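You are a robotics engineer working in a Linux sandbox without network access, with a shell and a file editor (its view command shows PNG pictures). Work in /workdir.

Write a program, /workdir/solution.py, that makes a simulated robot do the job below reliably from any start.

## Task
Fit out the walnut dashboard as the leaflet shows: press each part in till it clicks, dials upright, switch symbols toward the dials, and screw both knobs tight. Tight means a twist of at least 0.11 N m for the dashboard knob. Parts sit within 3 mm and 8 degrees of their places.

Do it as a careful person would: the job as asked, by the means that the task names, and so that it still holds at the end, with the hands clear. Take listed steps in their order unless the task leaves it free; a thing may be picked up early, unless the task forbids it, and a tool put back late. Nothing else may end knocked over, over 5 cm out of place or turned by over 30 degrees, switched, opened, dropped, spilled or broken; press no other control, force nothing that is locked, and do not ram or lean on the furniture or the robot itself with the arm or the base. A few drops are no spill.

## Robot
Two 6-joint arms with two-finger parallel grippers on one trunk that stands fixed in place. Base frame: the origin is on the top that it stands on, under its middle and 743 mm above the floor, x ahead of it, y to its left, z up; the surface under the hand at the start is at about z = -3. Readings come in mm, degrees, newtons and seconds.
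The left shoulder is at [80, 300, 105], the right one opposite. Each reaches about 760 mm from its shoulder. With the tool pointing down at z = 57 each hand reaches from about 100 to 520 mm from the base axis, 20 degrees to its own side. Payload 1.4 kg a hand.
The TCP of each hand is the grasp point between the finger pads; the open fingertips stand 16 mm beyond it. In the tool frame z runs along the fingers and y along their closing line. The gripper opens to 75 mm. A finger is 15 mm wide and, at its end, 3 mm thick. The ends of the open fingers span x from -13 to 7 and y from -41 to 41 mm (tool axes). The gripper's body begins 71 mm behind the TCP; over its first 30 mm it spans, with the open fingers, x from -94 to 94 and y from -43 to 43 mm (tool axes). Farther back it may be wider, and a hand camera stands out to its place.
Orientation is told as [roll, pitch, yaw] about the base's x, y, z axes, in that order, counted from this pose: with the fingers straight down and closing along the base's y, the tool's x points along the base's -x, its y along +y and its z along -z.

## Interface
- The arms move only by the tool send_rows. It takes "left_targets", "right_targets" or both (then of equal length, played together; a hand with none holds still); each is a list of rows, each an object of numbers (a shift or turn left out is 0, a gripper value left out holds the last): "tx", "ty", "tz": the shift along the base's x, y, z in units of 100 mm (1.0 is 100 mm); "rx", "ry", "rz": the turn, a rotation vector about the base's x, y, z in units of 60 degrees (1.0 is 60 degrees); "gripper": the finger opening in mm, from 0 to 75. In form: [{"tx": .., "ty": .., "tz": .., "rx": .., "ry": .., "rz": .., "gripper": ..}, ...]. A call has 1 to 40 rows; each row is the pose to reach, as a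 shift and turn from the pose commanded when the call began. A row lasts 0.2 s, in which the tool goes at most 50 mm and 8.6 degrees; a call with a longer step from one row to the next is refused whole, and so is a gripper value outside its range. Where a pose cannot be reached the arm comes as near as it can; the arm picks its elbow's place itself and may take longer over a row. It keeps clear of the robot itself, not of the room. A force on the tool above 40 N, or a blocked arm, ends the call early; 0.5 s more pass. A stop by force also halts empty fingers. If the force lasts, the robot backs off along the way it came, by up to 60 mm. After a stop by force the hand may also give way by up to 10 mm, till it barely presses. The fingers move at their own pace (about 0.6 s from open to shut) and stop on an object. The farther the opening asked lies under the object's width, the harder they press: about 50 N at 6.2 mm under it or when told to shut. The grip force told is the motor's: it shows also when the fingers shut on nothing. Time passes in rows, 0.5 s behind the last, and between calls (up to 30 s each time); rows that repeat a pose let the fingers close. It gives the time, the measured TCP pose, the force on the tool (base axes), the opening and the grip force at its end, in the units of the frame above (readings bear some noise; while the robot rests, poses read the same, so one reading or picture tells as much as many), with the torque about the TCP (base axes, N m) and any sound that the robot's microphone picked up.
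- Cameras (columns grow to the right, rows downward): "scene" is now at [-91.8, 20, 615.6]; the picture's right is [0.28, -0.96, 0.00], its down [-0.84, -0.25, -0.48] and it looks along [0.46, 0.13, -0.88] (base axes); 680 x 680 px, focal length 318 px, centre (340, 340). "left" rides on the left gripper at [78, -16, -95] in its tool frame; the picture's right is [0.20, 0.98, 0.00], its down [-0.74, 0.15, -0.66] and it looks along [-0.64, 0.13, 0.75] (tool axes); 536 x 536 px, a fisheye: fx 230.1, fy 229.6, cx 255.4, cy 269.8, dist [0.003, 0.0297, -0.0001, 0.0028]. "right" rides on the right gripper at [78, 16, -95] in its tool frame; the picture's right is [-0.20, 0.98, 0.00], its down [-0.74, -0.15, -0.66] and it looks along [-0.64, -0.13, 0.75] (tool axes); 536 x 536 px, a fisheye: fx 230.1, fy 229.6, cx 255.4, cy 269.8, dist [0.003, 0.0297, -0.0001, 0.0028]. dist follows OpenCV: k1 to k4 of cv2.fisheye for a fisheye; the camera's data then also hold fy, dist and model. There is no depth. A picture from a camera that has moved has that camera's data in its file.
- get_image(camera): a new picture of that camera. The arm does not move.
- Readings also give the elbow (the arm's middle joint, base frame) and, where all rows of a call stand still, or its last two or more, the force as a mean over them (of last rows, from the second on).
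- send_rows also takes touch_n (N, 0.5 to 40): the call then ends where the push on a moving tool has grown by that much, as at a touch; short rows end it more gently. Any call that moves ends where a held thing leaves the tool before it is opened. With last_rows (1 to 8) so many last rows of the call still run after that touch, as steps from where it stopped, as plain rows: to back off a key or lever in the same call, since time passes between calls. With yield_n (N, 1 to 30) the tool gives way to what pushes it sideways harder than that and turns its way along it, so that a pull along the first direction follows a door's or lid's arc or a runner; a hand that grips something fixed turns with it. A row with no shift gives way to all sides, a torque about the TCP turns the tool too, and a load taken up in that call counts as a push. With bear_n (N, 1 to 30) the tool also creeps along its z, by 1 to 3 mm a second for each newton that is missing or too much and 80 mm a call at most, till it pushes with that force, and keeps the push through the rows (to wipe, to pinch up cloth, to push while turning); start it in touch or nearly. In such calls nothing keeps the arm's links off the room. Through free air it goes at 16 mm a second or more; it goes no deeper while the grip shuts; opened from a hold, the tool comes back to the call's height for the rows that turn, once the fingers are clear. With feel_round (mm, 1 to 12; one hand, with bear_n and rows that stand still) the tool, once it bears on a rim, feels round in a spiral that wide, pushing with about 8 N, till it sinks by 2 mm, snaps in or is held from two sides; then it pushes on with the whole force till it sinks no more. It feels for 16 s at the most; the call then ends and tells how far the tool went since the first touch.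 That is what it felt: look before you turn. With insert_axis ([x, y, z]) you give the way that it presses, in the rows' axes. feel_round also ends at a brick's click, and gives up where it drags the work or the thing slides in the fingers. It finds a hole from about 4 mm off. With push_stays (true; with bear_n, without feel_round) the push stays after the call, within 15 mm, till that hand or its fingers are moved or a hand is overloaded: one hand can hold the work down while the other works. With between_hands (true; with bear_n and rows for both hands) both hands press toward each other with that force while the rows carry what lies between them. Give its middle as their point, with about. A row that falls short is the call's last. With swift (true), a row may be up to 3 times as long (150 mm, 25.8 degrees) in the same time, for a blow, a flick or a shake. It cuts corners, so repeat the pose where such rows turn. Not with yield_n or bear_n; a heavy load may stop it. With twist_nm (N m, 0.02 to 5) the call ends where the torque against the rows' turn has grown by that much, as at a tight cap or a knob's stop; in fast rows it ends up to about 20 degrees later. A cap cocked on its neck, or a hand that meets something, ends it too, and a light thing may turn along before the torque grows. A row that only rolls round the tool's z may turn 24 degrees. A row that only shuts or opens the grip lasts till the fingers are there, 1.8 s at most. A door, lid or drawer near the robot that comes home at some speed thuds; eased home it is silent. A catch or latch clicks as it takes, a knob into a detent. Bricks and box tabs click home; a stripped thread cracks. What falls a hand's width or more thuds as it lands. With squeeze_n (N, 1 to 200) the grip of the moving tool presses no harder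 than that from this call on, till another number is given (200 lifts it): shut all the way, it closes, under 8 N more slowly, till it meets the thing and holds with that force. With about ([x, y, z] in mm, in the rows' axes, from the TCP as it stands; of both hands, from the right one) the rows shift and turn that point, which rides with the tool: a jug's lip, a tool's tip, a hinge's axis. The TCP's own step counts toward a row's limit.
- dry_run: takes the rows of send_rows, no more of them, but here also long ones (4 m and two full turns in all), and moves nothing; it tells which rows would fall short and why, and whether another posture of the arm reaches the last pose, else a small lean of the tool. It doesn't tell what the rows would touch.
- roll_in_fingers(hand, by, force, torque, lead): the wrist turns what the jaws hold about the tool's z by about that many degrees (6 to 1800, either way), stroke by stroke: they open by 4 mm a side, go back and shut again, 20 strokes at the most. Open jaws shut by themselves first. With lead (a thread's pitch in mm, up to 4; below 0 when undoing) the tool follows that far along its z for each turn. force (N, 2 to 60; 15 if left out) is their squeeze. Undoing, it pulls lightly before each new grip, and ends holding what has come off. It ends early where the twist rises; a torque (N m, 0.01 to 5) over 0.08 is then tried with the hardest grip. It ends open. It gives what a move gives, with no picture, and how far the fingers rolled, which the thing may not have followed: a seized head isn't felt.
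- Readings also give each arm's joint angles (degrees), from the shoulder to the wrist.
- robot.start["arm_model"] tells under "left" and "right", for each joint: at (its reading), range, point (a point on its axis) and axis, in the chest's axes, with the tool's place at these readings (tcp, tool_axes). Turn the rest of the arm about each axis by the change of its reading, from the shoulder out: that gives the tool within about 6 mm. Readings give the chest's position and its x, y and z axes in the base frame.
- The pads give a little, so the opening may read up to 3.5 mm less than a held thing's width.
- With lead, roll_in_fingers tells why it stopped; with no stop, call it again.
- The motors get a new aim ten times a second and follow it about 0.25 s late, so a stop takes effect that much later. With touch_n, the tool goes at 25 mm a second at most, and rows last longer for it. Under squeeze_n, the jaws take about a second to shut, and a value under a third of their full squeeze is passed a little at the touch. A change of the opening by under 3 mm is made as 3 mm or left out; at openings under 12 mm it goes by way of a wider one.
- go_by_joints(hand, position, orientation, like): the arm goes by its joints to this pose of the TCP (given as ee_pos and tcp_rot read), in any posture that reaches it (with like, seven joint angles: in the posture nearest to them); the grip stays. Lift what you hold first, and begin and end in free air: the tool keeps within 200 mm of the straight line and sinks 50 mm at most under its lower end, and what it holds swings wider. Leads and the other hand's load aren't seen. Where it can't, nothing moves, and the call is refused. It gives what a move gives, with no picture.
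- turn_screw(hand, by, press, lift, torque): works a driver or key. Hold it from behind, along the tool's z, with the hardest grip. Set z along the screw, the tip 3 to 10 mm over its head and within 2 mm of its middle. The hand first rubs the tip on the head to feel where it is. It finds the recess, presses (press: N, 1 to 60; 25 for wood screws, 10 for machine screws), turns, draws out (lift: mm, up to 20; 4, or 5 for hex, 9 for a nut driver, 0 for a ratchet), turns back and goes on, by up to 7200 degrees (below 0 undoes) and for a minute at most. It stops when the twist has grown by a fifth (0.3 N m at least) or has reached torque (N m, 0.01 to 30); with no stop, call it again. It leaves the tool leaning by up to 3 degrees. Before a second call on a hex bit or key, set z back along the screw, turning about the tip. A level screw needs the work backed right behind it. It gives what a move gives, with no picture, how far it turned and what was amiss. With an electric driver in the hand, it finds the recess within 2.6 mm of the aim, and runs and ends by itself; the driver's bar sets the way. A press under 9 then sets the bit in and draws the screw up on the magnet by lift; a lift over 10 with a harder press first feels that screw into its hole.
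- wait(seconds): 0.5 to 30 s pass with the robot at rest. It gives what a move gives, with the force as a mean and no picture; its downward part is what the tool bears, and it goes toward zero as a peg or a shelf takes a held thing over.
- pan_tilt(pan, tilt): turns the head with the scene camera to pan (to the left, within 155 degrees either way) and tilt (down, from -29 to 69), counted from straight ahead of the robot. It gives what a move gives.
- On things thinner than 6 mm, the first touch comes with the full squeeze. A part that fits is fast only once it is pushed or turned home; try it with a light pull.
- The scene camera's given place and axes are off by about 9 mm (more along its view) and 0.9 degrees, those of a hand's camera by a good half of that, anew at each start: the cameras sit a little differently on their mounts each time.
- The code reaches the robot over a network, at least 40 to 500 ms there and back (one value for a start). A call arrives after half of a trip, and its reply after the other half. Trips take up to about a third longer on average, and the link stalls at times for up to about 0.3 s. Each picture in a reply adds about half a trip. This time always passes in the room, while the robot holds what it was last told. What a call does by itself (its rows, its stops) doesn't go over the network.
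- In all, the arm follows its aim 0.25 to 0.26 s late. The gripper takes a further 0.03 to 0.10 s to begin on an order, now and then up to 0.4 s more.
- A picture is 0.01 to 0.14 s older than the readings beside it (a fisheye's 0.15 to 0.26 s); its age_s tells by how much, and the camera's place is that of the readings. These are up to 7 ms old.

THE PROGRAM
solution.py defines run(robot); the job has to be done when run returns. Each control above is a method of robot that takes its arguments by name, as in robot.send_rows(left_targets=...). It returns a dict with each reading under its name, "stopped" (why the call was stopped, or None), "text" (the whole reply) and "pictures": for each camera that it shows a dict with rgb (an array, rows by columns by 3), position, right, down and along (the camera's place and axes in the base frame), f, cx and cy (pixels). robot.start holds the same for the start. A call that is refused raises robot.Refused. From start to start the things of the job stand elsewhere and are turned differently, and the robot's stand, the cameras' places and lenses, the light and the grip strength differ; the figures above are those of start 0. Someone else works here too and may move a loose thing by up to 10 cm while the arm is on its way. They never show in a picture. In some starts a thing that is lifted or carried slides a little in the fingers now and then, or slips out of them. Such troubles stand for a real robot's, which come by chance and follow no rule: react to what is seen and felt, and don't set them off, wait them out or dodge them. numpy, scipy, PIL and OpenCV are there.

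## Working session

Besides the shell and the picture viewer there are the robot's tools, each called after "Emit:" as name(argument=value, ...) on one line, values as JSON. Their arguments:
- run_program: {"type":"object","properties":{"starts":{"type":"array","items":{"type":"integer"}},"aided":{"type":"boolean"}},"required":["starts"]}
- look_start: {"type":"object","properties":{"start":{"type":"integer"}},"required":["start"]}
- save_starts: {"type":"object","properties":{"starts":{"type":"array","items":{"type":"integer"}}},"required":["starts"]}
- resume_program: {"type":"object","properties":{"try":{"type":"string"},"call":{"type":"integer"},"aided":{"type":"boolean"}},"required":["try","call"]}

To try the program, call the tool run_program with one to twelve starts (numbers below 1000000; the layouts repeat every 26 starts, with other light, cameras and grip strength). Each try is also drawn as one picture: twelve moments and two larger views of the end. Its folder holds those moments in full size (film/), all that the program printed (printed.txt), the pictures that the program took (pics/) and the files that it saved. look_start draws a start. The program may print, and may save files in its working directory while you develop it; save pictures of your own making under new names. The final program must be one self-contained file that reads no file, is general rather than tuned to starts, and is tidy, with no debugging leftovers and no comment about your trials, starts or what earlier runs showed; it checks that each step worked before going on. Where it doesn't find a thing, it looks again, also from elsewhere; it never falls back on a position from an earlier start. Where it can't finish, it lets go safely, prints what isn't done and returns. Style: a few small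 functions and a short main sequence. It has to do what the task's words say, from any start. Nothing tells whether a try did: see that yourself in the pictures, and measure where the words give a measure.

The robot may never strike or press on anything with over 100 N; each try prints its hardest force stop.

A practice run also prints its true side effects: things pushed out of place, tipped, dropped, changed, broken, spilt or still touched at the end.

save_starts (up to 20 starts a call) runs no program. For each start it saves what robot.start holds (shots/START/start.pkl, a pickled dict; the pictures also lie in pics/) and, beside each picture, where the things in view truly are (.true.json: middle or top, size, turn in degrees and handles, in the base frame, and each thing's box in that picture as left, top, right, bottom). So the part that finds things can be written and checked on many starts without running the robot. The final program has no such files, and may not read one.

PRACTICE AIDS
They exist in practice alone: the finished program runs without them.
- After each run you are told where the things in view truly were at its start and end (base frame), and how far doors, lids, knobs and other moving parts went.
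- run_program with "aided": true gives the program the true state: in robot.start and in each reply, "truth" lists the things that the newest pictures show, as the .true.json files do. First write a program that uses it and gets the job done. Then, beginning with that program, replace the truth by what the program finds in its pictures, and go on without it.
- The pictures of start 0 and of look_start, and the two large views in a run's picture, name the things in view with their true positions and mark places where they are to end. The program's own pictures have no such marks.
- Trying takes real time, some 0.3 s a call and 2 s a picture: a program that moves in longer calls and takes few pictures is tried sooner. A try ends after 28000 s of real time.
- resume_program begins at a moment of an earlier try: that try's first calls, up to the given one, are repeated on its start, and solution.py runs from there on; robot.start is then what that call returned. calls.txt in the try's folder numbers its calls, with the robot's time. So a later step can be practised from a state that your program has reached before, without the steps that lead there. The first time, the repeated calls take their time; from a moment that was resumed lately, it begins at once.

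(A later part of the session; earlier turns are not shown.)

```bash
cd /workdir/dev; cat src/60_cell.py src/70_planning.py
```

```text
# ---------------------------------------------------------------- the workplace

class Cell:
    """The two arms and what is known of the things around them."""

    def __init__(self, robot):
        self.robot = robot
        self.arms = [Arm(robot, "left"), Arm(robot, "right")]
        self.random = np.random.default_rng(0)
        self.panel = shift(320, 0, PANEL_HEIGHT - 4) @ turn(Z, -90 * DEG)  # where the search for it begins
        self.leaflet = None
        self.sightings = {arm: [] for arm in self.arms}
        self.parts = []

    @property
    def table(self):
        return self.panel[2, 3] - PANEL_HEIGHT

    def bench(self, step):
        """A grid over the table round the dashboard."""
        return carry(self.panel @ shift(z=-PANEL_HEIGHT), plane(*(np.arange(-half, half + 1, step) for half in BENCH_HALF)))

    def screens(self):
        """The big things, which hide what is behind them; wide bounds till they are found."""
        if self.leaflet is None:
            return [Box(shift(320, 0, 40), (140, 480, 55)), Box(shift(700, 0, 140), (190, 480, 140))]
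        sheet = self.leaflet @ turn(X, -LEAFLET_LEAN) @ shift(0, 4, LEAFLET_LENGTH / 2)
        return [Box(self.panel @ shift(z=-PANEL_HEIGHT / 2), (*PANEL_HALF, PANEL_HEIGHT / 2 - 0.5)),
                Box(self.panel @ shift(z=6 - PANEL_HEIGHT), (PANEL_HALF[0] + 12, PANEL_HALF[1] + 3, 6)),
                Box(sheet, (LEAFLET_HALF, 4, LEAFLET_LENGTH / 2))]

    def fixtures(self):
        """What stands on the table for good: the dashboard, the leaflet, the shoulders and the head's post."""
        boxes = self.screens() + [arm.boxes()[0] for arm in self.arms]
        boxes += [Box(shift(z=self.table + 20), (60, 60, 20), 60), Box(turn(Y, -12 * DEG) @ shift(z=300), (40, 40, 300), 30)]
        if self.leaflet is not None:
            boxes += [Box(self.leaflet @ shift(0, 92, 6), (LEAFLET_HALF + 4, 100, 6)),
                      Box(self.leaflet @ shift(0, 130, 50), (LEAFLET_HALF, 65, 50))]
            boxes += [Box(self.panel @ shift(*stud, 0), (9, 9, STUD_HEIGHT), 9) for stud in STUDS]
        return boxes

    def placed(self):
        return [part for part in self.parts if part.pose is not None and all(part is not arm.held for arm in self.arms)]

    def other(self, arm):
        return self.arms[arm is self.arms[0]]

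    def part_boxes(self, without=None):
        return [part.box() for part in self.placed() if part is not without]

    def obstacles(self, arm, without=None, now=False):
        """All that the arm has to keep clear of, but the table; now, or once an idle other arm is at rest."""
        other, boxes = self.other(arm), self.fixtures() + self.part_boxes(without)
        boxes += [Box(shift(*each.true_base()[:2, 3], self.table), (45, 112, 3)) for each in self.arms]
        return boxes + other.boxes(other.q if now or other.held else other.rest)[1:]

    def gaps(self, arm, q, boxes, width, at_work=False):
        """The arm's room: to the boxes, to the table and to itself.

        On the move only a third of its height counts, as loose things may have been shifted under it.
        At work its load is left out, and a margin is kept that shrinks toward the fingertips.
        """
        centres, radii = arm.balls(q, width, not at_work)
        radii = radii + at_work * np.clip(radii / 3, 1.5, 4)
        height = (centres[..., 2] - radii).min(-1) - self.table
        return np.stack([clearance(centres, radii, boxes), height / (1 if at_work else 3), arm.self_gap(q, width)], -1)

    def route(self, arm, goal, width):
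        """Joint stations of a short clear way to the goal, or None."""
        boxes = self.obstacles(arm, now=True)
        ends = np.array([arm.q, goal])
        end_gaps, end_places = self.gaps(arm, ends, boxes, width), arm.balls(ends, width)[0]

        def clear(a, b):
            q = np.linspace(a, b, int(abs(b - a).max() / (2 * DEG)) + 3)
            away = norm(arm.balls(q, width)[0][:, None] - end_places, axis=-1).max(-1, keepdims=True)
            return (self.gaps(arm, q, boxes, width) > np.minimum(20, (end_gaps - 2 + away / 10).min(1))).all()

        if clear(*ends):
            return [goal]
        trees = [[[end]] for end in ends]
        lowest = np.maximum(LOW + 4 * DEG, [-9, -9, STRETCHED + 4 * DEG, -9, -9, -9])
        for step in range(2000):
            own, opposite = trees[step % 2], trees[1 - step % 2]
            path = own[int(len(own) * self.random.uniform() ** 2)]
            stray = self.random.normal([0, -0.4, -0.3, 0.3, 0, 0], 0.5) * self.random.uniform(0, min(0.1 + step / 100, 0.8))
            via = np.clip(path[-1] + stray + self.random.uniform(0, 0.4) ** 2 * (opposite[0][0] - path[-1]), lowest, HIGH - 4 * DEG)
            if clear(path[-1], via):
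                own.append([*path, via])
                nearest = min(opposite, key=lambda path: norm(path[-1] - via))
                if clear(via, nearest[-1]):
                    way = own[-1] + nearest[::-1]
                    return way[-2::-1] if step % 2 else way[1:]
        return None

    def travel(self, arm, goal, gripper=None):
        """Take the arm to joint angles by a clear way, an idle other arm out of it."""
        other = self.other(arm)
        if goal is not arm.rest and not other.held and abs(other.q - other.rest).max() > 5 * DEG:
            self.travel(other, other.rest)
        stations = np.isfinite(goal).all() and self.route(arm, goal, max(arm.width, gripper or 0))
        if not stations:
            raise Setback("no clear way")
        arm.sweep(stations, gripper)

    def snap(self, arm):
        picture = self.robot.get_image(camera=arm.name)["pictures"][arm.name]
        arm.follow(camera_pose(picture) @ inv(arm.mount))
        other = self.other(arm)
        links = arm.boxes()[:2] + other.boxes()[:3 if other.held else 4]
        return View(arm, picture["rgb"], links + (self.screens() if self.leaflet is not None else []),
                    [arm, other] if other.held else [arm])

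    def viewpoints(self, arm, target, distances, least_pitch=110 * DEG, count=6000):
        """Clear postures that show the target, with the camera's offset from it in each."""
        q = self.random.uniform(LOW, HIGH, (count, 6))
        q[:, 0] = np.arctan2(*(target - arm.base[:3, 3])[1::-1]) + self.random.uniform(-0.6, 0.6, count)
        q[:, 1:4] = self.random.uniform(least_pitch, 215 * DEG, (count, 1)) / 3
        cameras = chain(arm.base, q)[-1] @ arm.true_mount()
        sight = self.random.uniform([-0.4, -0.65, 1], [0.4, -0.25, 1], (count, 3))
        sight *= (self.random.uniform(*distances, count) / norm(sight, axis=1))[:, None]
        offsets = -np.einsum("nij,nj->ni", cameras[:, :3, :3], sight)
        cameras[:, :3, 3] = target + offsets
        q = arm.joints(cameras @ inv(arm.true_mount()), 4 * DEG)
        keep = np.isfinite(q[:, 0]) & (offsets[:, 2] > 0.4 * norm(offsets, axis=1))
        for box in self.screens() if self.leaflet is not None else []:
            keep &= ~box.blocks(target + [0, 0, 2], target + offsets)
        keep[keep] = self.gaps(arm, q[keep], self.obstacles(arm), OPEN).min(1) > 20
        return q[keep], offsets[keep]

    def look_from(self, arm, postures, costs):
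        """A picture from the cheapest of the postures that can be got to."""
        for i in np.argsort(costs)[:3]:
            try:
                self.travel(arm, postures[i], OPEN)
            except Setback:
                continue
            return self.snap(arm)
        return None

    def look_at(self, target, distances, earlier):
        """A picture of a place from above, unlike the earlier views, by the arm that gets the better one."""
        options = []
        for arm in self.arms:
            q, offsets = self.viewpoints(arm, target, distances)
            if len(q):
                far = norm(offsets, axis=1)
                costs = far / distances[0] - 3 * offsets[:, 2] / far + 0.15 * abs(q - arm.q).max(1)
                costs += sum(2 * np.exp(-norm(target + offsets - view.camera[:3, 3], axis=1) / 70) for view in earlier)
                options.append((arm, q, costs + norm(target - arm.base[:3, 3]) / 500))
        return self.look_from(*min(options, key=lambda option: option[2].min())) if options else None


# ---------------------------------------------------------------- calibration

def named_labels(cell, view, known):
    """The name plates in a view and their pixels. known: the panel's place is good to some millimetres."""
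    points = find_labels(view, cell.panel, (260, 120) if known else (520, 220))
    misses = norm(points[:, None] - LABELS, axis=-1)
    names = np.where(misses.min(1) < 8, misses.argmin(1), -1) if known else name_labels(points)
    return LABELS[names[names >= 0]], view.project(carry(cell.panel, points[names >= 0]))


def sight_labels(cell, view, known):
    plates, pixels = named_labels(cell, view, known)
    if len(plates) >= 3:
        cell.sightings[view.arm].append((view.q + view.arm.sag(view.q), plates, pixels))
    return len(plates) >= 3


def adjust(cell):
    """Fit the panel's pose and both arms' errors to all plates seen so far."""
    def misfit(values):
        cell.panel = shift(*values[:3]) @ turn(Z, values[3] * DEG)
        misses = [0.5 * values[4:], [(values[2] - PANEL_HEIGHT + 4) / 10]]
        for arm, errors in zip(cell.arms, values[4:].reshape(2, -1)):
            arm.errors = errors * ERROR_SPREAD
            if cell.sightings[arm]:
                q, plates, pixels = zip(*cell.sightings[arm])
                panels = inv(chain(arm.true_base(), q + arm.errors[:6])[-1] @ arm.true_mount()) @ cell.panel
                misses.append(arm.lens.project(np.vstack(list(map(carry, panels, plates)))) - np.vstack(pixels))
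        return np.concatenate([np.ravel(miss) for miss in misses])

    start = np.r_[cell.panel[:3, 3], np.arctan2(*cell.panel[1::-1, 0]) / DEG,
                  np.ravel([arm.errors / ERROR_SPREAD for arm in cell.arms])]
    return misfit(optimize.least_squares(misfit, start, loss="soft_l1", max_nfev=60).x)


def calibrate(cell, arm, count=14):
    """Look at the panel from unlike postures and learn the arm's errors from it."""
    views = []
    while len(cell.sightings[arm]) < count:
        if len(views) > 3 * count:
            raise Setback("the dashboard was not found")
        done = len(cell.sightings[arm])
        nearest = np.clip(carry(inv(cell.panel), arm.base[:3, 3])[0], -70, 70)
        target = carry(cell.panel, [nearest + cell.random.uniform(-60, 60), -25, 0])
        q, offsets = cell.viewpoints(arm, target, (200, 260) if done < 2 else (130, 270))
        steep = offsets[:, 2] / norm(offsets, axis=1)
        novelty = np.min([norm((q - view.q) * [2, 2, 2, 1.5, 1.5, 0.7], axis=1) for view in views] or [0 * steep], 0)
        view = cell.look_from(arm, q, 0.15 * abs(q - arm.q).max(1) - novelty - (30 if done < 2 else 2) * steep)
        views.append(view or cell.snap(arm))
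        if view and sight_labels(cell, view, done >= 4):
            adjust(cell)


def survey(cell):
    """Pictures from high up that together show every reachable spot of the table twice."""
    spots = cell.bench(30).reshape(-1, 3) + [0, 0, 10]
    solid = cell.screens() + [arm.boxes()[0] for arm in cell.arms]
    reach = np.min([norm((spots - arm.base[:3, 3])[:, :2], axis=1) for arm in cell.arms], 0)
    spots = spots[(reach < 660) & (np.min([box.distance(spots) for box in solid], 0) > 20)]
    need, views = np.full(len(spots), 2), []
    for arm in cell.arms[::-1]:
        q = cell.random.uniform(LOW + 4 * DEG, HIGH - 4 * DEG, (60000, 6))
        cameras = arm.links(q)[-1] @ arm.true_mount()
        keep = ((abs(cameras[:, 2, 3] - 360) < 70) & (cameras[:, 2, :3] @ [0, -0.34, 0.94] < -0.87)
                & (q[:, 2] > STRETCHED + 4 * DEG) & (abs(q[:, 0]) < 95 * DEG) & (q[:, 1] > -45 * DEG))
        keep[keep] = cell.gaps(arm, q[keep], cell.obstacles(arm), OPEN).min(1) > 40
        q, cameras = q[keep][:500], cameras[keep][:500]
        field, covers = open_field(arm.lens, [(inv(arm.true_mount()), OPEN)]), []
        for camera in cameras:
            eye = camera[:3, 3]
            seen = sample(field, arm.lens.project(carry(inv(camera), spots)), cv2.INTER_NEAREST) > 0
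            seen &= (norm(spots - eye, axis=1) < 480) & ~np.any([box.blocks(eye, spots) for box in solid], 0)
            covers.append(seen)
        covers, own = np.array(covers), spots[:, 1] * arm.side > -60
        for _ in range(12):
            gain = covers @ (own * np.maximum(need, 0) ** 2)
            view = gain.max() > 24 and cell.look_from(arm, q, -gain / (6 + abs(q - arm.q).max(1)))
            if view:
                views.append(view)
                sight_labels(cell, view, True)
                need = need - covers[norm(q - view.q, axis=1).argmin()]
                covers[norm(cameras[:, :3, 3] - view.camera[:3, 3], axis=1) < 100] = False
        greys = [sample(view.rgb, view.project(spots[view.shows(spots)])) for view in views if view.arm is arm]
        arm.grey = np.median(np.vstack(greys), 0).astype(np.float32)
    adjust(cell)
    for view in views:
        view.place()
    return views


# ---------------------------------------------------------------- choosing grasps

GRIP_HEIGHT = {DIAL: 4.5, VENT: 4.5, LAMP: 5.5, SWITCH: 3.5, LIGHTER: 7.0, KNOB: 17.0}
FIT_LEAN = {DIAL: 41, VENT: 41, LAMP: 61, SWITCH: 25, LIGHTER: 25, KNOB: 25}  # degrees, of the hand over a hole
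STANDOFF, PLAY = 35.0, 16.0  # how far off the hand stops first; how much wider than the part it opens
HOVER, DIP = 5.0, 10.0  # a part's height over its hole before it goes in; how deep it must go to stay

# A part's next move. grasp: the tool's pose in the part's frame; widths: what the grip may then read;
# goal: the part's pose to be, or None for any free spot.
Move = collections.namedtuple("Move", "arm grasp opening widths goal home")


def grasps_of(shape):
    """The ways to hold a shape: tool poses in its frame, widths, and whether it can be fitted from them."""
    spin, pitch = DEG * grid(range(0, 360, 90 if shape.oblong else 15), range(-180, 180, 4)).T
    pinch = DOWN @ shift(*-PINCH)
    by_head = shift(z=GRIP_HEIGHT[shape]) @ turn(Z, spin) @ turn(Y, pitch) @ pinch
    by_stem = shift(z=shape.bottom + 6 - GRIP_HEIGHT[shape]) @ by_head
    by_ends = shift(*shape.middle) @ turn(Z, pitch) @ turn(X, spin) @ pinch
    low, endwise = abs(pitch) > 120 * DEG, abs(np.sin(spin)) > 0.999
    longer = 2 * (shape.oblong or 0) * abs(np.cos(spin))
    widths = np.r_[2 * shape.half[0] + longer[~low], 2 * shape.r[2] + longer[low], [2 * shape.half[2]] * endwise.sum()]
    fitting = np.zeros(len(widths), bool)
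    fitting[:(~low).sum()] = abs(pitch[~low]) < FIT_LEAN[shape] * DEG
    return np.concatenate([by_head[~low], by_stem[low], by_ends[endwise]]), widths, fitting


def backed_off(tools, distance=STANDOFF):
    """Where the hand stands before it closes in on a part, and after it has let go."""
    way = np.array([0, 0, 0.5]) - 0.5 * tools[..., :3, 2]
    return shift(*np.moveaxis(distance * way, -1, 0)) @ tools


def entry(shape):
    """How far over its seat a part first meets its hole or stud."""
    return STUD_HEIGHT if shape is KNOB else -shape.bottom


def hand_costs(cell, arm, part, tools, openings, usable=True):
    """How awkward each tool pose is for the arm, with the fingers that far open; infinite where it won't do."""
    costs = np.full(tools.shape[:-2], np.inf)
    usable = usable & (tools[..., 2, 2] < -0.3) & (abs(tools[..., 2, 1]) < 0.3)
    tools, openings = tools[usable], np.broadcast_to(np.minimum(np.round(openings), OPEN), costs.shape)[usable]
    q, q_off = arm.joints(tools), arm.joints(backed_off(tools))
    gaps, boxes = np.where(np.isfinite(q[:, 0] + q_off[:, 0]), np.inf, 0), cell.obstacles(arm, part)
    for opening, angles in itertools.product(np.unique(openings), (q, q_off)):
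        left = (gaps > 0) & (openings == opening)
        gaps[left] = np.minimum(gaps[left], cell.gaps(arm, angles[left], boxes, opening, at_work=True).min(1))
    limit = np.minimum(q - LOW, HIGH - q).min(1) / DEG
    again = sum(2 * np.exp(-norm((tools - tool) * [1.5, 1.5, 1.5, 0.01], axis=(1, 2))) for tool in part.mishaps)
    costs[usable] = np.where(gaps > 0, 1 + tools[:, 2, 2] + 3 * abs(tools[:, 2, 1]) + np.exp(-gaps / 3) + 2 / limit + again
                             + 0.1 * abs(q[:, 5]) + 0.1 * abs(q[:, 2] - 100 * DEG), np.inf)
    return costs


def free_spots(cell, part, count):
    """Random resting poses of the part on bare table."""
    spots = cell.bench(15)[5:-5, 5:-5].reshape(-1, 3)
    room = np.min([box.distance(spots) for box in cell.obstacles(cell.arms[0], part)], 0)
    reach = np.array([norm((spots - arm.base[:3, 3])[:, :2], axis=1) for arm in cell.arms])
    liking = (room > part.shape.half[1] + 14) * (abs(reach.min(0) - 335) < 165) * (1 + 5 * (reach.max(0) < 560))
    spots = cell.random.choice(spots, count, p=liking / liking.sum())
    rests = [rest for rest in part.shape.rests if rest[2, 2] > -0.5 and (rest[2, 2] > 0.9 or part.pose[2, 2] < 0.9)]
    return shift(*spots.T) @ turn(Z, cell.random.uniform(-np.pi, np.pi, count)) @ cell.random.choice(rests, count)


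def plan_pinch(cell, part):
    """The move of a part that lies too awkwardly for a good grasp: pinched anyhow, to open table."""
    x, z, spin, pitch, roll = grid((-7, 0, 7), (0, 4), range(0, 360, 15), range(-66, 67, 6), (-14, 0, 14)).T
    tools = (shift(*part.centre()) @ shift(z=z) @ turn(Z, spin * DEG) @ shift(x) @ turn(Y, pitch * DEG)
             @ turn(X, roll * DEG) @ DOWN @ shift(*-PINCH))
    across = carry(inv(tools) @ part.pose, part.shape.edges[::5])[..., 1]
    openings = 4 * np.ceil(abs(across).max(1) / 2 + 1.5)
    costs = np.array([hand_costs(cell, arm, part, tools, openings, openings < OPEN) for arm in cell.arms])
    costs += openings / 10 + (abs(x) + z) / 10 + cell.random.uniform(0, 0.3, costs.shape)
    if not np.isfinite(costs.min()):
        raise Setback("no way to take it")
    arm, best = np.unravel_index(costs.argmin(), costs.shape)
    trace("pinch", part, cell.arms[arm].name, np.isfinite(costs).sum(), openings[best], x[best], z[best], pitch[best], roll[best])
    return Move(cell.arms[arm], inv(part.pose) @ tools[best], openings[best], (8, OPEN), None, False)


def plan(cell, part):
    """The part's next move, straight home or by way of the table."""
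    grasps, widths, fitting = grasps_of(part.shape)
    keyed = part.shape in (DIAL, SWITCH)
    homes = cell.panel @ shift(*part.place) @ turn(Z, np.arange(0, 1 if keyed else 360, 15) * DEG)

    def costs(poses, usable=True):
        return np.array([hand_costs(cell, arm, part, poses[:, None] @ grasps, widths + PLAY, usable) for arm in cell.arms])

    take, fit = costs(part.pose[None]), costs(shift(z=entry(part.shape) - DIP) @ homes, fitting)
    if part.shape is KNOB:  # the hand needs room for its strokes
        fit = ndimage.maximum_filter1d(fit, 5, 1, mode="wrap")
        fit += np.isinf(ndimage.maximum_filter1d(fit, 9, 1, mode="wrap")) / 2
    if not np.isfinite(fit.min()):
        raise Setback("no way to fit it")
    unread = np.inf if keyed and part.pose[2, 2] < 0.9 else 0  # its face is read once it stands
    goals, total = homes, take + fit + unread
    if total.min() > 4:
        spots = free_spots(cell, part, 200)
        put, onward = costs(spots), fit
        for _ in range(3):
            remaining = (put + onward.min(1, keepdims=True)).min((0, 2))
            onward = np.concatenate([fit, put + 2.5 + remaining[:, None]], 1)
        goals, total = np.concatenate([homes, spots]), np.concatenate([total, take + onward[:, len(homes):]], 1)
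    if not np.isfinite(total.min()):
        return plan_pinch(cell, part)
    arm, goal, best = np.unravel_index(total.argmin(), total.shape)
    width = widths[best]
    trace("plan", part, cell.arms[arm].name, total.min(), width, lean(part.pose @ grasps[best]), lean(goals[goal] @ grasps[best]), goals[goal])
    return Move(cell.arms[arm], grasps[best], min(width + PLAY, OPEN), (width - 4, width + 2), goals[goal], goal < len(homes))
```

```bash
cd /workdir/dev; cat src/80_skills.py src/90_main.py; cat harness.py
```

```text
# ---------------------------------------------------------------- taking and putting down

SQUEEZE = 40.0  # N


def search_table(cell):
    """Look over the whole table and set the poses of all loose parts anew."""
    views, loose = survey(cell), {part: part.pose for part in cell.parts if not part.entered}
    for part in loose:
        part.pose = None
    for rests in (slice(1), slice(None)):
        spot_parts(cell, views, cell.bench(4), rests)
    trace("survey", [part.name for part in cell.parts if part.pose is None], keep=views)
    for part, pose in loose.items():
        if part.pose is None:
            part.pose = pose


def inspect(cell, part):
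    """Look at the part from close by and set its exact pose."""
    views, place = [], np.r_[part.centre()[:2], cell.table]
    for _ in range(4):
        view = cell.look_at(part.centre(), (130, 280), views)
        if view is None:
            continue
        views.append(view)
        score, pose = locate(views[-2:], part, place, part.shape.rests, 28, cell.part_boxes(part))
        trace("inspect", part, score, pose, views=views)
        standing = pose[2, 2] > 0.9
        if score > 0.38:
            part.pose, clear = facing(views, part, pose) if standing and part.shape in (DIAL, SWITCH) else (pose, 1)
            trace("facing", part, clear, part.pose) if clear != 1 else 0
            place[:2] = part.centre()[:2]
            if clear > 0.5 and (standing and score > 0.55 or len(views) > 1):
                return
        elif len(views) > 1 and score < 0.25:
            break
    part.decoys.append(place)
    part.pose = None
    raise Setback("it is not where it was seen")


def pick(cell, part, move):
    """Close in on the part under the hand's camera, grip it and lift it."""
    arm, grasp, pose = move.arm, move.grasp, part.pose
    views, boxes = [], cell.part_boxes(part)
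    cell.travel(arm, arm.joints(backed_off(pose @ grasp)), move.opening)
    for station, reaches in ((backed_off, (8, 6, 4, 3, 2, 2)), (lambda tool: backed_off(tool, 7), (4, 3, 2, 2))):
        arm.approach(station(pose @ grasp), PINCH, (1.5, 3))
        views.append(cell.snap(arm))
        spread = np.array([3, 3, 1, 0, 0, 0.02 * (pose[2, 2] < 0.9)]) / len(views) ** 2
        pose, share = refine(views, part.shape, pose, spread, boxes=boxes, reaches=reaches)
        trace("before", part, share, pose, views=views, change=pose @ inv(part.pose))
        if share < 0.2 and views[-1].shows(carry(pose, part.shape.facets), boxes).mean() > 0.5:
            arm.line(backed_off(part.pose @ grasp))
            raise Setback("it has moved")
    miss = arm.approach(pose @ grasp, PINCH, (0.8, 1))
    arm.grip(0, squeeze_n=SQUEEZE)
    trace("grip", part, miss, arm.width, move.widths[1] - 2)
    if not move.widths[0] < arm.width < move.widths[1]:
        arm.grip(move.opening)
        arm.line(backed_off(pose @ grasp))
        raise Setback("the fingers missed it")
    slid = carry(inv(arm.tool()) @ pose @ grasp, PINCH) - PINCH
    arm.held, arm.hold = part, shift(slid[0], 0, slid[2]) @ inv(grasp)
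    arm.line(backed_off(pose @ grasp))


def let_go(arm):
    arm.held.pose, arm.held = arm.tool() @ arm.hold, None
    arm.grip(arm.width + PLAY)
    arm.line(backed_off(arm.aimed()))


def put_down(cell, arm, goal):
    tool = goal @ inv(arm.hold)
    cell.travel(arm, arm.joints(backed_off(tool), 0))
    arm.approach(shift(z=8) @ tool, PINCH, (3, 3))
    height = arm.lower(shift(z=-5) @ tool, PINCH, 4)
    trace("put", arm.held, height - 5, (arm.tool() - tool)[:3, 3])
    let_go(arm)


def set_aside(cell, arm):
    """Put what the hand holds on the table, however it lies in the fingers."""
    spots = free_spots(cell, arm.held, 3000)
    costs = hand_costs(cell, arm, arm.held, spots @ inv(arm.hold), arm.width + PLAY)
    if not np.isfinite(costs.min()):
        raise Setback("no place to put it")
    put_down(cell, arm, spots[costs.argmin()])


# ---------------------------------------------------------------- fitting

IN_HAND = np.array([2, 0.7, 2, 0.01, 0.1, 0.01])  # the spread of a held part's pose, in the tool's axes
TIGHT, KNOB_PITCH, KNOB_SEAT = 0.11, 1.0, 4.0  # N m; mm a turn; the height of the nut under a knob


def register(cell, view):
    """Correct a view's place by the name plates that it shows."""
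    plates, pixels = named_labels(cell, view, True)
    spread, frame = np.array([1, 1, 1, 0.2 * DEG, 0.2 * DEG, 0.2 * DEG]), shift(*view.tool[:3, 3])

    def misfit(values):
        view.place(frame @ nudge(values * spread) @ inv(frame))
        return np.r_[np.ravel(view.project(carry(cell.panel, plates)) - pixels) / 0.5, values]

    values = optimize.least_squares(misfit, np.zeros(6), loss="soft_l1").x
    misfit(values)
    trace("register", view.arm.name, len(plates), values)
    return view


def watch(cell, arm):
    """Bring the other hand's camera to where it sees the held part from the side; gives the arms that see it."""
    helper, tool = cell.other(arm), arm.tool()
    target = carry(tool @ arm.hold, [0, 0, arm.held.shape.bottom + 5])
    q, offsets = cell.viewpoints(helper, target, (140, 300), 60 * DEG, 20000)
    far = norm(offsets, axis=1)
    rays = offsets / far[:, None]
    centres, radii = arm.balls(arm.q, arm.width, laden=False)
    along = np.maximum(rays @ (centres - target).T, 0)
    hidden = (norm(centres - target - along[..., None] * rays[:, None], axis=-1) < radii + 0.1 * along).any(1)
    tight = cell.gaps(helper, q, arm.boxes(), OPEN)[:, 0] < 35
    costs = far / 100 + 3 * abs(rays[:, 2] - 0.5) - 2 * abs(rays @ tool[:3, 1]) + 5 * hidden + 9 * tight
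    trace("watch", len(q), *([costs.min(), offsets[costs.argmin()], abs(rays @ tool[:3, 1])[costs.argmin()]] if len(q) else []))
    return [arm, helper] if cell.look_from(helper, q, costs) else [arm]


def measure_hold(cell, arm, watchers):
    """Set the held part's pose in the hand. Gives the arm's error at this place, as a correction of tool poses."""
    views = [register(cell, cell.snap(watcher)) for watcher in watchers]
    tool = views[0].tool
    guesses = tool @ shift(*PINCH) @ turn(Y, DEG * np.array([0, -10, 10])) @ shift(*-PINCH) @ arm.hold
    pose, share = max((refine(views, arm.held.shape, guess, IN_HAND, tool, cell.part_boxes()) for guess in guesses),
                      key=lambda fit: fit[1])
    trace("hold", arm.held, share, pose, views=views, change=inv(tool) @ pose @ inv(arm.hold), keep=guesses[0])
    arm.hold = inv(tool) @ pose
    return arm.tool() @ inv(tool)


def is_caught(arm):
    """Whether the held part stays put when the hand pulls lightly to either side."""
    aim, places = arm.aimed(), []
    for side in (-7, 7, 0):
        arm.line(aim @ shift(y=side))
        places.append(carry(arm.tool(), PINCH))
    trace("caught", arm.held, norm(places[1] - places[0]))
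    return norm(places[1] - places[0]) < 7


def insert(cell, arm, seat):
    """Bring the held part into its hole or onto its stud. Gives where the arm finds the seat."""
    shape = arm.held.shape
    mouth, foot = shift(z=entry(shape)) @ seat, [0, 0, shape.bottom]
    cell.travel(arm, arm.joints(backed_off(shift(z=-DIP) @ mouth @ inv(arm.hold)), 0))
    arm.approach(shift(z=2 * HOVER) @ mouth @ inv(arm.hold), carry(arm.hold, foot), (2, 3))
    watchers = watch(cell, arm)
    for attempt in (0, *range(11)):
        # The search goes mostly across the closing line, where the part's place is known least well.
        aside = complex(*arm.tool()[:2, 1]) * complex(0.4 * np.sin(2 * attempt), 0.7 * (-1) ** attempt * ((attempt + 1) // 2))
        for height, within in ((HOVER + 1, (1, 2)), (HOVER - 2, (0.35, 1.5))):
            tool = shift(aside.real, aside.imag) @ measure_hold(cell, arm, watchers) @ mouth @ inv(arm.hold)
            miss = arm.approach(shift(z=height) @ tool, carry(arm.hold, foot), within)
        depth = DIP - arm.lower(shift(z=-DIP) @ tool, carry(arm.hold, foot), 6)
        trace("peck", arm.held, attempt, miss, -depth, carry(arm.tool() @ arm.hold, foot) - carry(tool @ arm.hold, foot))
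        if depth > 0.5 and is_caught(arm) if shape is KNOB else depth > 5:
            error = measure_hold(cell, arm, watchers)
            x, y, z = (inv(error @ mouth) @ arm.tool() @ arm.hold)[:3, 3]
            trace("dipped", x, y, z)
            if abs(z + depth) < 4 and np.hypot(x, y) < 4.5:
                return error @ seat
        arm.line(shift(z=2 * HOVER) @ tool)
    raise Setback("it does not go in")


def sink(cell, arm):
    """Let the held part down its hole as far as the hand has room, and let go."""
    part, tool = arm.held, arm.tool()
    depths = np.arange(0, (inv(cell.panel) @ tool @ arm.hold)[2, 3] - 3)
    room = np.isfinite(hand_costs(cell, arm, part, shift(z=-depths) @ tool, arm.width + PLAY))
    height = arm.lower(shift(z=1 - room.cumprod().sum()) @ tool, PINCH, 7)
    trace("sink", part, len(depths), room.cumprod().sum(), height)
    let_go(arm)
    part.entered = True


def press(cell, part):
    """Push the part home with the shut fingertips, till it clicks."""
    seat = cell.panel @ shift(*part.place)
    spin, pitch = DEG * grid(range(0, 360, 15), range(-32, 33, 4)).T
    tools = seat @ shift(z=part.shape.top) @ turn(Z, spin) @ turn(Y, pitch) @ DOWN @ shift(*-FINGERTIP)
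    costs = np.array([hand_costs(cell, arm, part, tools, 0) for arm in cell.arms])
    costs += norm((carry(tools, -TOOL - [0, 0, WRIST]) - seat[:3, 3])[:, :2], axis=1) / 30
    which, best = np.unravel_index(costs.argmin(), costs.shape)
    arm, tool, proud = cell.arms[which], tools[best], (inv(seat) @ part.pose)[2, 3]
    cell.travel(arm, arm.joints(shift(z=proud + 20) @ tool, 0), 0)
    arm.approach(shift(z=proud + 5) @ tool, FINGERTIP, (1, 3))
    clicks, force = arm.clicks, arm.force[2]
    for _ in range(int(proud + 120) // 7):
        miss = carry(tool, FINGERTIP) - carry(arm.tool(), FINGERTIP)
        if arm.clicks > clicks or arm.force[2] > 34 or norm(miss[:2]) > 8 or not arm.glide(*miss[:2] / 2, -7):
            break
    trace("press", part, arm.name, costs.min(), arm.clicks - clicks, miss, (arm.tool() - arm.aimed())[2, 3], force, arm.force)
    arm.line(shift(z=30) @ tool)
    if arm.clicks == clicks:
        raise Setback("it did not click")
    part.pose, part.done = seat, True


def twist(arm, degrees, down=0.0, **options):
    """Turn the hand clockwise about the upright through its pinch. Gives the torque against that."""
    pivot = shift(*carry(arm.aimed(), PINCH))
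    arm.line(shift(z=-down) @ pivot @ turn(Z, -degrees * DEG) @ inv(pivot) @ arm.aimed(), **options)
    return arm.reply[arm.name + "_wrist_torque"][2]


def tighten(arm):
    """Turn on in small steps. True once the knob holds against well over the twist that is asked."""
    torques = [0]
    while min(torques[-2:]) < 3 * TIGHT and len(torques) < 15:
        torques.append(twist(arm, 1.2))
    trace("tighten", np.array(torques) * 10)
    return min(torques[-2:]) >= 3 * TIGHT


def screw(cell, arm, seat):
    """Run the held knob down its stud in strokes with a light grip, and draw it tight with a firm one."""
    part, opening = arm.held, 2 * KNOB.half[0] + PLAY
    part.pose, arm.held = cell.panel @ shift(*part.place, KNOB_SEAT), None
    pinch, angles = carry(arm.tool(), PINCH), np.arange(-80, 81, 5)
    tools = shift(*seat[:2, 3], pinch[2]) @ turn(Z, -angles * DEG) @ shift(*-pinch) @ arm.tool()
    runs = ndimage.label(np.isfinite(hand_costs(cell, arm, part, tools, opening)) | (abs(angles) <= 20))[0]
    first, last = np.flatnonzero(runs == runs[angles == 0])[[0, -1]]
    stroke, seated = angles[last] - angles[first] - 5, False
    for turned in range(0, 10 * 360, stroke):
        arm.grip(opening)
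        arm.approach(shift(z=-KNOB_PITCH * turned / 360) @ tools[first], PINCH, (1, 1.5))
        arm.grip(0, squeeze_n=50 if seated else 24)
        if abs(arm.width - 2 * KNOB.half[0]) > 4:
            break
        if seated and tighten(arm):
            part.entered = part.done = True
            break
        seated = not seated and (twist(arm, stroke, 4, twist_nm=TIGHT) > TIGHT or bool(arm.reply["stopped"]))
        trace("stroke", turned, stroke, arm.reply[arm.name + "_wrist_torque"][2], arm.width, carry(arm.tool(), PINCH) - seat[:3, 3])
    arm.grip(opening)
    arm.line(backed_off(arm.aimed()))
    if not part.done:
        raise Setback("it did not draw tight")


# ---------------------------------------------------------------- the job

def prepare(cell):
    """Lift the hands, find the dashboard and learn the arms' errors."""
    for arm in cell.arms:
        arm.resync()
        arm.line(shift(z=135 - arm.tool()[2, 3]) @ arm.tool())
    for arm in cell.arms:
        calibrate(cell, arm)
    cell.leaflet = cell.panel @ shift(0, 203, -PANEL_HEIGHT)


def advance(cell, part):
    """Bring the part one step nearer home: into its seat, or to where the hand can take it anew."""
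    if part.entered:
        return press(cell, part)
    if part.pose is None:
        search_table(cell)
    if part.pose is None:
        raise Setback("it was not found")
    inspect(cell, part)
    move = plan(cell, part)
    pick(cell, part, move)
    if move.goal is None:
        return set_aside(cell, move.arm)
    if not move.home:
        return put_down(cell, move.arm, move.goal)
    seat = insert(cell, move.arm, move.goal)
    return screw(cell, move.arm, seat) if part.shape is KNOB else sink(cell, move.arm)


def empty_hands(cell):
    for arm in cell.arms:
        if arm.held and arm.width < 6:
            arm.held.pose, arm.held = None, None
        elif arm.held:
            set_aside(cell, arm)


def fit(cell, part):
    setbacks = 0
    trace("====", part, cell=cell)
    for _ in range(14):
        try:
            empty_hands(cell)
            advance(cell, part)
        except Setback as setback:
            print(f"{part.name}: {setback}")
            trace("SETBACK", part, setback)
            part.mishaps += [arm.tool() for arm in cell.arms]
            setbacks += 1
        if part.done or setbacks == 6:
            return


def run(robot):
    cell = Cell(robot)
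    parts = [Part(*job) for job in JOBS]
    cell.parts = parts + [Part(BLOCK, "wooden")]
    try:
        prepare(cell)
        for part in parts:
            fit(cell, part)
        empty_hands(cell)
        for arm in cell.arms:
            cell.travel(arm, arm.rest)
    except Setback as setback:
        print(f"Stopped: {setback}")
    left = [part.name for part in parts if not part.done]
    print("Not done: " + ", ".join(left) if left else "The dashboard is fitted out.")


# ---- dev harness
import pickle, time, sys, types, os


class Spy:
    def __init__(self, robot):
        self._r = robot; self.start = robot.start; self.Refused = robot.Refused; self.n = 0; self.log = []; self.truth = robot.start.get('truth'); self.pics = 0; SPY[:] = [self]

    def __getattr__(self, name):
        f = getattr(self._r, name)
        def g(**k):
            self.n += 1
            r = f(**k)
            if r.get('truth'): self.truth = r['truth']
            extra = [l for l in r.get('text', '').splitlines() if name != 'get_image' and not l.startswith(('left_', 'right_', 'chest', 'head', 't:', 'truth')) and 'allow a turn' not in l]
            if extra or r.get('stopped'): trace('!', name, r.get('stopped'), *[e[:260] for e in extra])
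            self.pics += name == 'get_image'
            self.log.append((self.n, name, k, {a: b for a, b in r.items() if a != 'pictures'}))
            return r
        return g


class _P(pickle.Pickler):
    def persistent_id(self, o):
        if isinstance(o, Spy): return 'robot'
        if isinstance(o, Shape): return 'class:' + o.name.upper()
        if isinstance(o, type) and globals().get(o.__name__) is o and o.__module__ == Spy.__module__: return 'class:' + o.__name__


def dump(o, path):
    with open(path, 'wb') as f: _P(f).dump(o)


def undump(path, robot=None):
    class U(pickle.Unpickler):
        def persistent_load(self, i): return robot if i == 'robot' else globals()[i[6:]]
    with open(path, 'rb') as f: return U(f).load()
np.set_printoptions(suppress=True, precision=2, linewidth=200)

CELL = []; SPY = []


lean = lambda T: int(np.degrees(np.arctan2(-T[2, 0], -T[2, 2])))


def trace(tag, *a, views=None, change=None, keep=None, cell=None):
    if cell: CELL[:] = [cell]; dump(cell, f'c{SPY[0].n:04d}.pkl')
    out = []; part = None; pose = None
    for x in a:
        if isinstance(x, Part): part = x; out.append(x.name)
        elif np.shape(x) == (4, 4):
            c = carry(x, part.shape.middle); pose = x
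            out.append(f'{c.round(1)} tilt {np.degrees(np.arccos(np.clip(x[2, 2], -1, 1))):.0f}')
        elif isinstance(x, (float, np.floating)): out.append(f'{x:.2f}')
        elif isinstance(x, np.ndarray): out.append(str(x.round(1)))
        else: out.append(str(x))
    if change is not None:
        p = PINCH if tag == 'hold' else c
        out.append(f'moved {(carry(change, p) - p).round(1)} {(rotvec(change, np.eye(4)) / DEG).round(1)}')
    n = SPY[0].n if SPY else 0
    if views or keep is not None:
        os.makedirs('tr', exist_ok=True)
        small = lambda V: [dict(rgb=v.rgb, field=v.field, arm=v.arm.name, q=v.q, tool=v.tool, camera=v.camera, screens=v.screens) for v in V]
        dump((n, tag, part and part.shape, part and part.colour, pose, small(views or keep), keep if views else None, SPY[0].truth if SPY else None), f'tr/{n:04d}_{tag}.pkl')
    with open('trace.txt', 'a') as f: print(n, tag, ' '.join(' '.join(out).split()).replace('[ ', '['), file=f)


def revive(path, robot):
    cell = undump(path, robot); cell.robot = robot
    for a in cell.arms: a.robot = robot; a.note(robot.start)
    return cell


def look_away(robot):
    robot.pan_tilt(pan=150, tilt=-25); robot.get_image(camera='scene')
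```

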